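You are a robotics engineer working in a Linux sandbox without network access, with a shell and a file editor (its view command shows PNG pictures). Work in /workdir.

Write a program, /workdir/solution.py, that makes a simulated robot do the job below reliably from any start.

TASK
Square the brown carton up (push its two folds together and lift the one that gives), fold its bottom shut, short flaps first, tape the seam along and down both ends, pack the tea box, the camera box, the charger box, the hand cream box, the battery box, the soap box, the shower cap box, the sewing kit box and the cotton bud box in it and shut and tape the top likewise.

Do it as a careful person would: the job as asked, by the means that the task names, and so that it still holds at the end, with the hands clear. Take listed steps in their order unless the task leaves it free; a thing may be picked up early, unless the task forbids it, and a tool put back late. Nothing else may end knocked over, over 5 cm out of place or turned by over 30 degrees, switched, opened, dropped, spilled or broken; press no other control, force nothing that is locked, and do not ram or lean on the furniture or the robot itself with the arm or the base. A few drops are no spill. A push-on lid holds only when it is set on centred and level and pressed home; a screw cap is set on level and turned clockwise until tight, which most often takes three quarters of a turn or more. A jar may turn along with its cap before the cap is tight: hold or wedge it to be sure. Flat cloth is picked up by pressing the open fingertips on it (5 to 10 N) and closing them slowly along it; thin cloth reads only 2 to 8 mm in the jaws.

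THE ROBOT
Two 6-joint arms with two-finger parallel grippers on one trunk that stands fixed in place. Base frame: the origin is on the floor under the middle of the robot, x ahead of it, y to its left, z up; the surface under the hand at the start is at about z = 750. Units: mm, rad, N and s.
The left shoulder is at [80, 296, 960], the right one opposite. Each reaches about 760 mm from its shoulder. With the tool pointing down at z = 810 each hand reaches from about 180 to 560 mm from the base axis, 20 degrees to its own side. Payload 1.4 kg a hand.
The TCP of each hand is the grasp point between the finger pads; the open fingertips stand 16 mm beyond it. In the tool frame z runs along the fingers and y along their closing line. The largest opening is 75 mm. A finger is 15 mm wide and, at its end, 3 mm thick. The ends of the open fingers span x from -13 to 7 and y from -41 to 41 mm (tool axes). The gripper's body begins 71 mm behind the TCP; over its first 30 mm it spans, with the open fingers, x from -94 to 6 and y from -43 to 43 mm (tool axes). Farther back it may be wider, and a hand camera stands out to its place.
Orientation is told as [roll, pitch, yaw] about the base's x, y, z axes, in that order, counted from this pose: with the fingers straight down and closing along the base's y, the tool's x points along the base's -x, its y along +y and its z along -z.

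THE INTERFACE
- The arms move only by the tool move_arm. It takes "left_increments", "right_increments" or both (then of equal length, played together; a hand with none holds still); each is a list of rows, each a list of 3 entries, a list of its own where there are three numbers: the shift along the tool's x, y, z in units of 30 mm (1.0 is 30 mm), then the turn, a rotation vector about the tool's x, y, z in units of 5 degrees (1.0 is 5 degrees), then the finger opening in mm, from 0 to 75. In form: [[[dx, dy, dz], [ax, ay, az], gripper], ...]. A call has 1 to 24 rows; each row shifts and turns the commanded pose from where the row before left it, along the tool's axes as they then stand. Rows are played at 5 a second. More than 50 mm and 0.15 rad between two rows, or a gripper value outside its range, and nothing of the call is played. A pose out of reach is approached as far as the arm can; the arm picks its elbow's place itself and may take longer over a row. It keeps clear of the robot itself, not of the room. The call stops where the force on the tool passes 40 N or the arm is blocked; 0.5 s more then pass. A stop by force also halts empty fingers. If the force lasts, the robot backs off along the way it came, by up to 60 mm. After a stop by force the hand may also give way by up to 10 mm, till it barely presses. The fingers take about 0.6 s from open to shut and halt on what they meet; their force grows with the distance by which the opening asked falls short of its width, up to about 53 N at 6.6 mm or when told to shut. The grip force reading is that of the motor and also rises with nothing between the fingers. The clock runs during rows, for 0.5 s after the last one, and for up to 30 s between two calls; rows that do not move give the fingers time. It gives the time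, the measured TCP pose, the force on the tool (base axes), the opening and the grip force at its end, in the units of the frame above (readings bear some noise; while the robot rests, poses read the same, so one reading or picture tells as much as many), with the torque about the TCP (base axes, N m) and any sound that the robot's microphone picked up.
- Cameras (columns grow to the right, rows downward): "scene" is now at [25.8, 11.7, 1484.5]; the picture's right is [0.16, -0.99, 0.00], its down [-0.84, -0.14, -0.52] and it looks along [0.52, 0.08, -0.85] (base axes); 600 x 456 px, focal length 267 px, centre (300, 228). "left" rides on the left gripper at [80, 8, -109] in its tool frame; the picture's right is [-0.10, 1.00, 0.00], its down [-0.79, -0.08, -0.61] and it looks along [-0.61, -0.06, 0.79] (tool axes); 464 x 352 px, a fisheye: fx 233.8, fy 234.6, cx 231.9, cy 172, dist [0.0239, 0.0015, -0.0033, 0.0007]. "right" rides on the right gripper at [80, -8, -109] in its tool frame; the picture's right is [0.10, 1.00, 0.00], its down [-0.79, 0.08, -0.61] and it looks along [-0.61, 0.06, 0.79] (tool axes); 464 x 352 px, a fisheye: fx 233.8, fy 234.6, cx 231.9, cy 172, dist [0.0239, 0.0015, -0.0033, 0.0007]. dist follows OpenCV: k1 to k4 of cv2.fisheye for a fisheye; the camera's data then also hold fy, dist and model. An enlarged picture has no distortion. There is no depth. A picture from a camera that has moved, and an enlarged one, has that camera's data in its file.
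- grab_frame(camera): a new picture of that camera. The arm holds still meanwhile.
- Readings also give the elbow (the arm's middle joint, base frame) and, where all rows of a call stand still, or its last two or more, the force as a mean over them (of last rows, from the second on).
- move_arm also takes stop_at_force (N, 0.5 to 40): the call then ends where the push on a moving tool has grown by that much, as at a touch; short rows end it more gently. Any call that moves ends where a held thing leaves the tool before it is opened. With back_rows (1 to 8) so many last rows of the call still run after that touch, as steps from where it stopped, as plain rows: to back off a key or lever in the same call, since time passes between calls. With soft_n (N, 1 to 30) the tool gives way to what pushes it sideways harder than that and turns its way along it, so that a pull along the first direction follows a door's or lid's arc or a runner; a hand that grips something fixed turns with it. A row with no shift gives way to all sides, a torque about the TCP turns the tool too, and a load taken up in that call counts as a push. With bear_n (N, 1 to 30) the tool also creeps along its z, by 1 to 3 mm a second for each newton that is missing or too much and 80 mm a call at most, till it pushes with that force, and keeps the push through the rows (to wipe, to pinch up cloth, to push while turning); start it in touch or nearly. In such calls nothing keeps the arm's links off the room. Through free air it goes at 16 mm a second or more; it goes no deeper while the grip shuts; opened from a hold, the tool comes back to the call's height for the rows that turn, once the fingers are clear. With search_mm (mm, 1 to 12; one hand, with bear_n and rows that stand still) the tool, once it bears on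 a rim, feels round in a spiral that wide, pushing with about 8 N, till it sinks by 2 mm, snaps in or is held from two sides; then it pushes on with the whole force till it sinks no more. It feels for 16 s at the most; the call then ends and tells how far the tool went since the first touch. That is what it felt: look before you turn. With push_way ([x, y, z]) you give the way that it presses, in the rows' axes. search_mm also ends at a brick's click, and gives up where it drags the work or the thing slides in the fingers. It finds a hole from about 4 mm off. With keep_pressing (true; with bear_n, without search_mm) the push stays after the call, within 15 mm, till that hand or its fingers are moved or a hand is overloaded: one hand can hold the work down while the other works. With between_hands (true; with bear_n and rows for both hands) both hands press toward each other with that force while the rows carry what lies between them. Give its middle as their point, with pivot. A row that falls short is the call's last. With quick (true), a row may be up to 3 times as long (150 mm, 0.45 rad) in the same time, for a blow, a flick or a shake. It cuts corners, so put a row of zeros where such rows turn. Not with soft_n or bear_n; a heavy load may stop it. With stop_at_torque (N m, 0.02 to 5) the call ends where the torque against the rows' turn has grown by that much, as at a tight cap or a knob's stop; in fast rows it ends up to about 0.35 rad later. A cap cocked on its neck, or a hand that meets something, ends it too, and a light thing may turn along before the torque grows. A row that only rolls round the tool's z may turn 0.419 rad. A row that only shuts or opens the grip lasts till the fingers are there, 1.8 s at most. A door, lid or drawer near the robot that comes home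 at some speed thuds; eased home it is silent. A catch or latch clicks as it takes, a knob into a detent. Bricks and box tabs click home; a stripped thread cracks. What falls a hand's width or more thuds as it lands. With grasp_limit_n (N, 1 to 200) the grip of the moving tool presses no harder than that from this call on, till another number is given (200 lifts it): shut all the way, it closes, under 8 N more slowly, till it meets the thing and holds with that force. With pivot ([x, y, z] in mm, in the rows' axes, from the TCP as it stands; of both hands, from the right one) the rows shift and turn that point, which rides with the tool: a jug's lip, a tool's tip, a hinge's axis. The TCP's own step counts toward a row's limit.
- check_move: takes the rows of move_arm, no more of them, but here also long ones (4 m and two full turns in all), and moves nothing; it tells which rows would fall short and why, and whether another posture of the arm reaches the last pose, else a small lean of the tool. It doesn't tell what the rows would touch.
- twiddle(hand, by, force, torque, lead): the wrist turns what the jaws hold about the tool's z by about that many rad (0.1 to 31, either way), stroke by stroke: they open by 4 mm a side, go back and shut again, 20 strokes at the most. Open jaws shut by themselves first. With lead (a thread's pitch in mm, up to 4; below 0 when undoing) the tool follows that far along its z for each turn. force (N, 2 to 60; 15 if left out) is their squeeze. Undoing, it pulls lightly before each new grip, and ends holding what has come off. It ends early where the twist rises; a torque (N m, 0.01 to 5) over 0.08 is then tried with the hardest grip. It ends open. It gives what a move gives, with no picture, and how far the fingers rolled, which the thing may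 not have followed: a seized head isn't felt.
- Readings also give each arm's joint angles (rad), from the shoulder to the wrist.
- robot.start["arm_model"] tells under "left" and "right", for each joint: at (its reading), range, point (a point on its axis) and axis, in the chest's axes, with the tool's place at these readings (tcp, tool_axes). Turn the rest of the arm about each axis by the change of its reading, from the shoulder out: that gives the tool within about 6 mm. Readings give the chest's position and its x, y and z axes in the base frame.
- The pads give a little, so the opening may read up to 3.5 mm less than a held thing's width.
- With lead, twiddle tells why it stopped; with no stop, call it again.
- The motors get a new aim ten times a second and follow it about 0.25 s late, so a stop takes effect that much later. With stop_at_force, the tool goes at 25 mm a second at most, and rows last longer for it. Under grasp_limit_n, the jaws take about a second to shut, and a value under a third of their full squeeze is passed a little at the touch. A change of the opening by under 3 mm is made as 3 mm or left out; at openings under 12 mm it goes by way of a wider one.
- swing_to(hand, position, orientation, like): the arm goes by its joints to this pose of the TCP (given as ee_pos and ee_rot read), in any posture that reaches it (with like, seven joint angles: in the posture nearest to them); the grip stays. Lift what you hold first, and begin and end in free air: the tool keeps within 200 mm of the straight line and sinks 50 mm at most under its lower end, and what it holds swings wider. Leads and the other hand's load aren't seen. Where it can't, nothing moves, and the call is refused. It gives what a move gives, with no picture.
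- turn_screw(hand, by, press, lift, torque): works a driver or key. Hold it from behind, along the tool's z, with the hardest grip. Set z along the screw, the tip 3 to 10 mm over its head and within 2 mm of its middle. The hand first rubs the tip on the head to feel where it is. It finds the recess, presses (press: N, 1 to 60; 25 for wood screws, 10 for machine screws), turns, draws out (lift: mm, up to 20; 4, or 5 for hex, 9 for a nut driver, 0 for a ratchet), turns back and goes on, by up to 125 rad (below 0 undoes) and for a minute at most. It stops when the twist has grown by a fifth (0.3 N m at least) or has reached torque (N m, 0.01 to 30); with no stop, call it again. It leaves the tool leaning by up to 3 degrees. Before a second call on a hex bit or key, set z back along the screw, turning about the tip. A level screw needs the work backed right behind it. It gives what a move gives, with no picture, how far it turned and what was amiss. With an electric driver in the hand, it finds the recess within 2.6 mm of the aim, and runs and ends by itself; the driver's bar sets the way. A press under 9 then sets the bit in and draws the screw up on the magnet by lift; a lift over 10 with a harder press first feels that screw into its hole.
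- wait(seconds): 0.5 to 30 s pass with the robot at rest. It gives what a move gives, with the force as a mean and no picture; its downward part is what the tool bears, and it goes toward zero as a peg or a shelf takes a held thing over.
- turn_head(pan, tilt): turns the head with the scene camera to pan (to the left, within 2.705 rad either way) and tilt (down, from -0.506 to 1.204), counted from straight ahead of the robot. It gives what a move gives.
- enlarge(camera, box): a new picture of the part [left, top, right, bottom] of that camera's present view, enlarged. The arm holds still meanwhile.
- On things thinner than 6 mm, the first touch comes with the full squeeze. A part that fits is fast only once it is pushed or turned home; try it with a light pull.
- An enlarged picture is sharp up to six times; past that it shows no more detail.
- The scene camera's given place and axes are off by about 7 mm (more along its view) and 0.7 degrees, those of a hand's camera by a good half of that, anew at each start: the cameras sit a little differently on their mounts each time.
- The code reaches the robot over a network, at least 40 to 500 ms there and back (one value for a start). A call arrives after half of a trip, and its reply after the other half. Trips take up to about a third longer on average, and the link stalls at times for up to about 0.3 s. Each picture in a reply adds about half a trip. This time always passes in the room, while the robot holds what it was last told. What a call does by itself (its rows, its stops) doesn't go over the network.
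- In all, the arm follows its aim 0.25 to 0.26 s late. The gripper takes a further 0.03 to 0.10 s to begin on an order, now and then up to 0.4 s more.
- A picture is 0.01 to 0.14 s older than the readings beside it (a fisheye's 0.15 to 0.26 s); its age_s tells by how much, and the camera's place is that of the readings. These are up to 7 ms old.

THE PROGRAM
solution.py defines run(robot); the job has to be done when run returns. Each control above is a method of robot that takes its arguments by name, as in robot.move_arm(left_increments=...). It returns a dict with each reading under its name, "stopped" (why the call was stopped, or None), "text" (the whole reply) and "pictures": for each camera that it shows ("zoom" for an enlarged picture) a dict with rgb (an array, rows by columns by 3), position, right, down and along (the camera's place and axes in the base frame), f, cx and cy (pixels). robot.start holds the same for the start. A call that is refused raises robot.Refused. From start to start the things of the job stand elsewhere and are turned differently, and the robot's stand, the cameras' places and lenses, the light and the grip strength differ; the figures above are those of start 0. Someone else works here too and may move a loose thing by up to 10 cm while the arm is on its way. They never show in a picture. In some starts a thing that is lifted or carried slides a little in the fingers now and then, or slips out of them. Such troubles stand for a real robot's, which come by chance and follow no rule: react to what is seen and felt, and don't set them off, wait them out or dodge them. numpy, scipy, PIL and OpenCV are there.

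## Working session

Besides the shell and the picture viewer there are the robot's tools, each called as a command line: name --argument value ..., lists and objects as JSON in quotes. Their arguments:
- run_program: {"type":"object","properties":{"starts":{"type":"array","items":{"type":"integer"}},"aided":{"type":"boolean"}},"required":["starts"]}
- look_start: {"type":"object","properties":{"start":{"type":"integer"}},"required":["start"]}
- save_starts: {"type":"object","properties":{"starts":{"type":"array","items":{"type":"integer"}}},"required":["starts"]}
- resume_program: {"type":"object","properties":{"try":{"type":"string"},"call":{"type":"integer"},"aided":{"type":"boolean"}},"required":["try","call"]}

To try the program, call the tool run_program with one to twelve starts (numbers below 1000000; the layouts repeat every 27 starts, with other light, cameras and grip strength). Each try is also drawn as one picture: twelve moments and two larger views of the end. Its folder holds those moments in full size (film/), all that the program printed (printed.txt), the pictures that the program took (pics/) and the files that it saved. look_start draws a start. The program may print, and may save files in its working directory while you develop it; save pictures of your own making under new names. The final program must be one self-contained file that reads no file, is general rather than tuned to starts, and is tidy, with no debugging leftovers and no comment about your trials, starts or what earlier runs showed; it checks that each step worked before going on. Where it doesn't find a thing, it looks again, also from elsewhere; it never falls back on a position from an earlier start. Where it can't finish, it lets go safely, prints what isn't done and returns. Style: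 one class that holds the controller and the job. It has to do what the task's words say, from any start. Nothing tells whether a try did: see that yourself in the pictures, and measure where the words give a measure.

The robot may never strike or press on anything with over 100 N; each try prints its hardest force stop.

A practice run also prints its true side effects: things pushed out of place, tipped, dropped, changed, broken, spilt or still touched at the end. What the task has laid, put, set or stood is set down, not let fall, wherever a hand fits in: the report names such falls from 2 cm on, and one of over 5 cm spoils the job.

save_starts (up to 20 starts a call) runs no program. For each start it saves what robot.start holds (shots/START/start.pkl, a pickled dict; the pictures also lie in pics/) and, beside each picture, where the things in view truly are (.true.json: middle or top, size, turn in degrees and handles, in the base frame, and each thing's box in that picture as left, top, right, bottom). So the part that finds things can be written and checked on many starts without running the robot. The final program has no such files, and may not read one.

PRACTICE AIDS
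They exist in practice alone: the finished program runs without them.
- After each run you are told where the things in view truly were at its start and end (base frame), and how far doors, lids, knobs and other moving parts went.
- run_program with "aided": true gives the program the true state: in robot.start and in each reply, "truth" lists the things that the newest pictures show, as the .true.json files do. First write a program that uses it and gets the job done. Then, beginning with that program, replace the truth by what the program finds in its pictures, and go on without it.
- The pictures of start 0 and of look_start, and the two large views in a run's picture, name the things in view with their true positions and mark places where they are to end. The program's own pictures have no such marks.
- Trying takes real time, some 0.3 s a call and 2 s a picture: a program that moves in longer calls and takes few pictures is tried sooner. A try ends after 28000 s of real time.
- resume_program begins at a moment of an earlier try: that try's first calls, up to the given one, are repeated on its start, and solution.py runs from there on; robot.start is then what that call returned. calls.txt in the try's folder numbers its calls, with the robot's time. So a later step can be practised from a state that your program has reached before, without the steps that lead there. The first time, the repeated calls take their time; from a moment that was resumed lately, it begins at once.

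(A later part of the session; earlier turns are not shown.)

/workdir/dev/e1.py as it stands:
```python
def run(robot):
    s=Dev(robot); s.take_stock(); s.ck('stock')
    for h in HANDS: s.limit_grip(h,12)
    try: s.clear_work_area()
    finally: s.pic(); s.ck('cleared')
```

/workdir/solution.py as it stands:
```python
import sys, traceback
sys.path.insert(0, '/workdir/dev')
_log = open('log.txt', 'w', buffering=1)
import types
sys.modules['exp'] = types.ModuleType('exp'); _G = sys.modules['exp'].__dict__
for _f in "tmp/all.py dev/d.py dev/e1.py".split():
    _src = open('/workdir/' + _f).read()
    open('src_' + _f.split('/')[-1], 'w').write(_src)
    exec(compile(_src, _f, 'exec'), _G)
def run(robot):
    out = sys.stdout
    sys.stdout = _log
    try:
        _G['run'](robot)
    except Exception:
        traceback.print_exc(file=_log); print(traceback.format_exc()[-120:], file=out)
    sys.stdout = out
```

```bash
cd /workdir && wc -l src/*.py dev/d.py dev/e1.py dry.py
```

```text
  188 src/a_head.py
  172 src/a_vision.py
   98 src/a_wcarton.py
  171 src/b_motion.py
  176 src/c_look.py
  317 src/d_job.py
  235 src/e_boxes.py
  129 dev/d.py
    5 dev/e1.py
   58 dry.py
 1549 total
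```

```bash
cd /workdir && cat src/a_head.py src/a_vision.py
```

```text
"""Square up a flat carton, tape its bottom, pack nine boxes in it and tape its top."""
import re
from collections import Counter, namedtuple
from itertools import product

import cv2
import numpy as np
from scipy.optimize import least_squares
from scipy.spatial.transform import Rotation

LEFT, RIGHT = HANDS = ('left', 'right')
SIDE = {LEFT: 1, RIGHT: -1}
X, Y, Z = np.eye(3)
ZERO = np.zeros(3)

# The arms: link lengths, joint ranges, joint stiffness (N mm per rad), frictional lag and play (rad).
UPPER, FORE, CRANK = 264.0, np.hypot(245, 60), np.arctan2(60, 245)
LOW = np.array([-2.58, -1.536, 0.035, -1.536, 0.035, -2.059])
HIGH = np.array([3.02, 2.059, 3.054, 1.536, 3.107, 2.059])
STIFFNESS = np.array([80, 80, 80, 10, 10, 10]) * 1000.0
LAG = np.radians([0.25, 0.66, 0.6, 0.55, 0.45, 0.43])
PLAY = np.radians([0.21, 0.09, 0.02, 0.09, 0.22, 0.11])
TIP = np.array([0, 0, 17.0])
ROLLER = np.array([187.0, 33, 0])
FINGERTIPS = np.array([[4.2, -39.6, 17], [4.2, 39.6, 17]])
TABLE = 750.0
LIFT = 58.0
RANGE = 0.987  # A box's edges are found a little inside it, and so it seems too far.

# The boxes in packing order: length, width and height as they lie.
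BOXES = {'tea': (66, 62, 46), 'camera': (66, 50, 45), 'charger': (64, 48, 34), 'hand cream': (68, 36, 36),
         'battery': (60, 45, 28), 'soap': (62, 44, 24), 'shower cap': (56, 42, 24), 'sewing kit': (60, 40, 20),
         'cotton bud': (68, 40, 22)}

# Tints against the table's: the logarithms of red over green, blue over green, and green.
TINTS = {'tea': (0.07, -1.1, 0.25), 'camera': (-0.03, 0.08, -0.95), 'charger': (-0.02, 0.07, 0.41),
         'hand cream': (0.25, 0.06, 0.07), 'battery': (-0.44, 0.59, -0.44), 'soap': (0.03, -0.07, 0.33),
         'shower cap': (-0.33, -0.14, 0.02), 'sewing kit': (0.82, -0.11, -0.77), 'cotton bud': (0.13, 0.36, -0.26)}

Block = namedtuple('Block', 'centre yaw half')
View = namedtuple('View', 'position axes focal middle dist soft sharp clear')
Grasp = namedtuple('Grasp', 'cost hand name p R opening width nearest')


def vec(*parts):
    return np.array(parts, float)


def unit(v):
    return v / np.linalg.norm(v, axis=-1, keepdims=True)


def norm(v):
    return np.linalg.norm(v, axis=-1)


def sin(degrees):
    return np.sin(np.radians(degrees))


def cos(degrees):
    return np.cos(np.radians(degrees))


def heading(degrees):
    return np.stack([cos(degrees), sin(degrees), 0.0 * degrees], -1)


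def bearing(v):
    return np.degrees(np.arctan2(v[1], v[0]))


def wrap(degrees, period=360):
    return (degrees + period / 2) % period - period / 2


def turn(axis, degrees):
    cross = np.cross(np.eye(3), axis)
    return np.eye(3) + np.multiply.outer(sin(degrees), cross) + np.multiply.outer(1 - cos(degrees), cross @ cross)


def rotvec(R):
    return Rotation.from_matrix(R).as_rotvec()


def spin(degrees):
    return Rotation.from_rotvec(degrees, degrees=True).as_matrix()


def tool_axes(fingers, camera):
    """Tool axes from the way the fingers point and the side that the hand camera is on."""
    z = unit(fingers)
    x = unit(camera - z * (z * camera).sum(-1, keepdims=True))
    return np.stack([x, np.cross(z, x), z], -1)


def arm_base(hand):
    return vec(60.2, 300 * SIDE[hand], 960.1)


def forward(hand, q):
    """Joint angles to TCP and tool axes."""
    q = np.moveaxis(np.asarray(q, float), -1, 0)
    side = SIDE[hand]
    swing, fore, pitch = -side * q[0], q[1] + q[2] - CRANK, q[1] + q[2] + q[3] - np.pi / 2
    out = 20 + UPPER * np.sin(q[1]) + FORE * np.sin(fore) + 74 * np.cos(pitch)
    up = UPPER * np.cos(q[1]) + FORE * np.cos(fore) - 74 * np.sin(pitch)
    wrist = turn(Z, np.degrees(swing)) @ turn(Y, np.degrees(pitch)) @ turn(Z, side * (np.degrees(q[4]) - 90))
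    R = wrist @ np.c_[-Z, Y, X] @ turn(Z, -side * np.degrees(q[5]))
    centre = arm_base(hand) + np.stack([out * np.cos(swing), out * np.sin(swing), up], -1)
    return centre + R @ vec(44, 0, 166.3), R


def inverse(hand, p, R):
    """TCP and tool axes to joint angles, with the margin to the nearest limit (below 0: out of reach)."""
    side = SIDE[hand]
    w = p - R @ vec(44, 0, 166.3) - arm_base(hand)
    swing = np.arctan2(w[..., 1], w[..., 0])
    c, s = np.cos(swing), np.sin(swing)
    (xr, xt, xz), (zr, zt, zz) = [(a[..., 0] * c + a[..., 1] * s, a[..., 1] * c - a[..., 0] * s, a[..., 2])
                                  for a in (R[..., 0], R[..., 2])]
    yaw, pitch = np.arcsin(np.clip(zt, -1, 1)), np.arctan2(-zz, zr)
    roll = np.arctan2(xt * np.cos(yaw) - (xr * np.cos(pitch) - xz * np.sin(pitch)) * np.sin(yaw),
                      -xr * np.sin(pitch) - xz * np.cos(pitch))
    out = np.hypot(w[..., 0], w[..., 1]) - 20 - 74 * np.cos(pitch)
    up = w[..., 2] + 74 * np.sin(pitch)
    span = np.hypot(out, up)
    bend = np.arccos(np.clip((span ** 2 - UPPER ** 2 - FORE ** 2) / (2 * UPPER * FORE), -1, 1))
    shoulder = np.arctan2(out, up) - np.arctan2(FORE * np.sin(bend), UPPER + FORE * np.cos(bend))
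    wrist = (pitch - shoulder - bend - CRANK + 1.5 * np.pi) % (2 * np.pi) - np.pi
    q = np.stack([-side * swing, shoulder, bend + CRANK, wrist, np.pi / 2 + side * yaw, -side * roll], -1)
    return q, np.minimum(np.minimum(q - LOW, HIGH - q).min(-1), (UPPER + FORE - span) / 100)


def give(hand, q, force, point):
    """How far the soft joints must be sent beyond q for the tool to exert a force at a point of it."""
    p, R = forward(hand, q[:, None] + np.r_[np.zeros((1, 6)), np.eye(6)] * 1e-4)
    at = p + R @ point
    return ((at[:, 1:] - at[:, :1]) * force[..., None, :]).sum(-1) / 1e-4 / STIFFNESS


_STEPS = np.arange(-72, 73, 6.0)
LEANS = np.stack(np.meshgrid(_STEPS, _STEPS, _STEPS), -1).reshape(-1, 3)
LEANS = LEANS[norm(LEANS) < 75]
LEAN_AXES = spin(LEANS)


def within_reach(hand, points, R, cost=(1, 1, 1), margin=0.06):
    """R, turned as little as lets the fingertips reach all the points (cost weighs the tool's axes)."""
    points = np.reshape(points, (-1, 1, 3))
    if inverse(hand, points[:, 0] - R @ TIP, np.broadcast_to(R, (len(points), 3, 3)))[1].min() >= margin:
        return R
    options = R @ LEAN_AXES
    room = inverse(hand, points - options @ TIP, options[None])[1].min(0)
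    return options[np.argmin(norm(LEANS * cost) + 2000 * np.maximum(margin - room, 0))]


def grid(*axes):
    """Every combination of the values, one row each."""
    return np.stack(np.meshgrid(*axes, indexing='ij'), -1).reshape(-1, len(axes)).astype(float)


def hand_parts(opening):
    """Points on the outside of a hand in its tool frame: the two fingers, the body with the wrist, the camera."""
    depth, share = grid((0, 12, 24, 38, 52, 68), (0, 0.5, 1)).T
    finger = np.c_[6 - (11 + 1.35 * depth) * share, opening / 2 + 3 + depth * (0.33 - 0.18 * share), 17 - depth]
    body = np.r_[grid((-97, -45, 6), (-43, 0, 43), (-60,)), grid((-125, 45), (-45, 45), (-150, -215))]
    return finger, finger * (1, -1, 1), body, grid((72, 104), (-22, 22), (-134, -102))


def gap(block, points):
    """How far points are from an upright cuboid (below 0: inside it)."""
    beyond = np.abs((points - block.centre) @ turn(Z, block.yaw)) - block.half
    return norm(np.maximum(beyond, 0)) + np.minimum(beyond.max(-1), 0)


def way(p=None, R=None, grip=None, force=ZERO):
    """A waypoint of the TCP; None keeps what was. force is what the tool is to exert there."""
    return p, R, grip, force


def tip_way(p, R, grip=None, force=ZERO):
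    return p - R @ TIP, R, grip, force


def loose_way(hand, p, R, grip=None):
    """A waypoint in free air: the tool may lean about its fingertips to get there."""
    return tip_way(p + R @ TIP, within_reach(hand, p + R @ TIP, R), grip)


def make_view(picture):
    """A picture as tints, blurred much and little, with its camera; axes are its right, down and along."""
    position, axes = vec(*picture['position']), np.c_[picture['right'], picture['down'], picture['along']]
    light = np.log(picture['rgb'].astype(np.float32) + 8)
    tints = np.dstack([light[..., 0] - light[..., 1], light[..., 2] - light[..., 1], light[..., 1]])
    return View(position, axes, vec(picture['f'], picture.get('fy', picture['f'])), vec(picture['cx'], picture['cy']) - 0.5,
                picture.get('dist'), cv2.GaussianBlur(tints, (0, 0), 2.2), cv2.GaussianBlur(tints, (0, 0), 0.7),
                np.ones(tints.shape[:2], np.float32))


def project(view, points):
    local = (points - view.position) @ view.axes
    across = local[..., :2]
    if view.dist is None:
        return view.middle + view.focal * across / np.maximum(local[..., 2:], 1)
    radius = norm(across) + 1e-9
    angle = np.arctan2(radius, local[..., 2])
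    return view.middle + view.focal * across * (angle * np.polyval([*view.dist[::-1], 1], angle ** 2) / radius)[..., None]


def sample(image, pixels):
    """The image at the pixels; 0 outside it."""
    flat = pixels.reshape(-1, 2).astype(np.float32)
    padded = np.resize(flat, (len(flat) // 1000 + 1, 1000, 2))
    values = cv2.remap(image, padded, None, cv2.INTER_LINEAR)
    return values.reshape(-1, *image.shape[2:])[:len(flat)].reshape(pixels.shape[:-1] + image.shape[2:])


def hide(view, points):
    """Marks the hull of the points as hiding what is behind it."""
    ahead = points[(points - view.position) @ view.axes[:, 2] > 5]
    if len(ahead):
        hull = cv2.convexHull(np.clip(project(view, ahead), -5000, 5000).astype(np.int32))
        cv2.fillConvexPoly(view.clear, hull, 0)
        cv2.polylines(view.clear, [hull], True, 0, 9)


def steps(view, lines, reach):
    """The mean step in tint across lines of points (..., point, xyz), with the share of each that is in sight."""
    pixels = project(view, lines)
    along = np.gradient(pixels, axis=-2)
    aside = reach * along[..., ::-1] * (1, -1) / (norm(along)[..., None] + 1e-9)
    image = view.soft if reach > 2 else view.sharp
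    seen = np.floor(sample(view.clear, pixels + aside) * sample(view.clear, pixels - aside) + 0.01)
    step = (sample(image, pixels + aside) - sample(image, pixels - aside)) * seen[..., None]
    return step.sum(-2) / (seen.sum(-1, keepdims=True) + 0.5), seen.mean(-1)


def contrast(step):
    return np.log1p(norm(step * (2.5, 2.5, 1)) / 0.1)


def climb(score, start, spread, rounds=12, count=120):
    """The parameters near start with the best score(parameters, reach in pixels), by a narrowing random search."""
    random = np.random.default_rng(0)
    best, spread = vec(*start), np.diag(vec(*spread))
    for i in range(rounds):
        moves = np.r_[np.zeros((1, len(best))), random.normal(size=(count, len(best)))] @ spread
        scores = score(best + moves, 3.0 if i < rounds // 3 else 1.3)
        elite = moves[np.argsort(-scores)[:count // 9]]
        spread = np.linalg.cholesky(0.7 * elite.T @ elite / len(elite) + 0.3 * spread.T @ spread + 1e-9 * np.eye(len(best))).T
        best = best + (elite[0] + elite.mean(0)) / 2
    return best, scores.max()


_ALONG = np.linspace(-0.8, 0.8, 7)
EDGES = np.array([np.insert(np.tile(corner, (len(_ALONG), 1)), axis, _ALONG, 1)
                  for axis in range(3) for corner in grid((-1, 1), (-1, 1))])
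EDGE_FACES = np.array([np.diag(edge[3])[edge[3] != 0] for edge in EDGES.round(3)])


def box_score(view, half, centre, axes, reach):
    """How well the edges of a box at these poses match the picture."""
    rows = axes.transpose(0, 2, 1)
    eye = np.einsum('nij,nj->ni', rows, view.position - centre)
    facing = ((EDGE_FACES @ eye.T).T - (np.abs(EDGE_FACES) @ half).T).max(1) / norm(eye)[:, None]
    step, seen = steps(view, centre[:, None, None] + (EDGES * half) @ rows[:, None], reach)
    weight = (facing > 0) * np.repeat(half, 4)
    return (contrast(step) * seen * weight).sum(1) / weight.sum(1)


def fit_box(view, box, spread, rounds=12):
    """The box, moved (x, y, z, yaw) to where the picture shows it, and the score of the match."""
    found, score = climb(lambda x, reach: box_score(view, box.half, x[:, :3], turn(Z, x[:, 3]), reach),
                         (*box.centre, box.yaw), spread, rounds)
    return Block(found[:3], found[3], box.half), score


def tint_miss(view, name, tints, table):
    """How far tints, against the table's there, are from a box's, in units of what is usual."""
    tint = vec(*TINTS[name])
    usual = np.r_[[0.04 + 0.25 * norm(tint[:2])] * 2, 0.1 + 0.3 * norm(tint[:2]) + 0.15 * abs(tint[2])]
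    return norm((tints - table - tint) / usual)


def likeness(view, name, box, table_tint):
    """How much a box's top has its tint, from 0 to 1."""
    top = project(view, box.centre + (grid(_ALONG, _ALONG, (1,)) * box.half) @ turn(Z, -box.yaw))
    ring = project(view, box.centre - box.half[2] * Z + 62 * heading(np.arange(0, 360, 10)))
    table = np.r_[table_tint, np.percentile(sample(view.sharp, ring)[:, 2], 70) - 0.03]
    return np.exp(-tint_miss(view, name, np.median(sample(view.sharp, top), 0), table) ** 2 / 12)


def find_table(view, table_tint):
    """The table's top by its front edge."""
    like = np.float32(norm(view.sharp[..., :2] - table_tint) < 0.08)
    like *= view.sharp[..., 2] > np.median(view.sharp[..., 2][like > 0]) - 0.9
    distance, yaw = grid(np.arange(60, 420, 4), np.arange(-52, 53, 2)).T
    ahead, aside = grid((-30, -18, -6, 6, 18, 30), np.arange(-450, 451, 30)).T
    pixels = project(view, (np.c_[ahead, aside, 0 * ahead] + distance[:, None, None] * X) @ turn(Z, -yaw) + TABLE * Z)
    best = ((sample(like, pixels) - 0.5) * sample(view.clear, pixels) * np.sign(ahead)).sum(1).argmax()
    return Block((distance[best] + 260) * heading(yaw[best]) + TABLE * Z, yaw[best], vec(252, 900, 100))


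def find_box(view, name, half, table, table_tint):
    """Searches the table for a box that lies with these half sizes. Gives the best match and its score."""
    xs, ys = np.arange(200, 850, 4), np.arange(-520, 600, 4)
    points = grid(xs, ys, (TABLE + 2 * half[2],)).reshape(len(xs), len(ys), 3)
    pixels = project(view, points)
    tints = sample(view.sharp, pixels)
    around = np.dstack([np.broadcast_to(table_tint, (len(xs), len(ys), 2)), cv2.medianBlur(np.uint8(tints[..., 2] * 40), 35) / 40])
    like = np.exp(-tint_miss(view, name, tints, around) ** 2 / 2) * sample(view.clear, pixels)
    blobs = (cv2.blur(like, (9, 9)) - cv2.blur(like, (29, 29))) * (gap(table, points) < -15)
    best = None, 0
    for _ in range(4):
        peak = np.unravel_index(blobs.argmax(), blobs.shape)
        if blobs[peak] < 0.1:
            break
        blobs[norm(points - points[peak]) < 45] = 0
        tries = grid(*[np.arange(-18, 19, 6)] * 2, (-half[2],), np.arange(0, 180, 12)) + np.r_[points[peak], 0]
        scores = box_score(view, half, tries[:, :3], turn(Z, tries[:, 3]), 3)
        for quarter in (tries[:, 3] < 90, tries[:, 3] >= 90):
            start = tries[quarter][scores[quarter].argmax()]
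            box, score = fit_box(view, Block(start[:3], start[3], half), (3, 3, 0, 7))
            best = max(best, (box, score * likeness(view, name, box, table_tint)), key=lambda match: match[1])
    return best


def sight(view, pixels):
    """The directions of pixels in the camera's own axes."""
    across = (pixels - view.middle) / view.focal
    radius = angle = norm(across)[..., None] + 1e-9
    if view.dist is None:
        return unit(np.concatenate([across, radius ** 0], -1))
    for _ in range(5):
        angle = radius / np.polyval([*view.dist[::-1], 1], angle ** 2)
    return np.concatenate([across / radius * np.sin(angle), np.cos(angle)], -1)


def fingertip_pixel(brightest, guess):
    """The end of the dark fingertip that points up in a hand camera's picture near a pixel."""
    pixels = guess + grid(np.arange(-22, 22, 0.25), np.arange(-22, 22, 0.25))[:, ::-1].reshape(176, 176, 2)
    patch = np.exp(sample(brightest, pixels))
    dark, light = np.percentile(patch, (4, 60))
    labels, sizes = cv2.connectedComponentsWithStats(np.uint8(patch <= 0.72 * dark + 0.28 * light + 0.01))[1:3]
    finger = pixels[labels == 1 + sizes[1:, cv2.CC_STAT_AREA].argmax()]
    top = finger[:, 1].min()
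    return vec(finger[finger[:, 1] < top + 3, 0].mean(), top)


def refine(residuals, doubt):
    """The corrections, each expected within its doubt, that make the residual vectors small; outliers weigh less."""
    x = np.zeros(len(doubt))
    for scale in (8, 4, 2, 1, 1, 1):
        now = residuals(x)
        weight = np.repeat(1 / np.hypot(1, norm(now) / scale), 3) / 0.8
        slopes = np.stack([(residuals(x + step) - now).ravel() for step in np.eye(len(x)) * 1e-3], 1) / 1e-3
        x -= np.linalg.lstsq(np.r_[slopes * weight[:, None], np.diag(1 / doubt)],
                             np.r_[now.ravel() * weight, x / doubt], rcond=None)[0]
    return x
```

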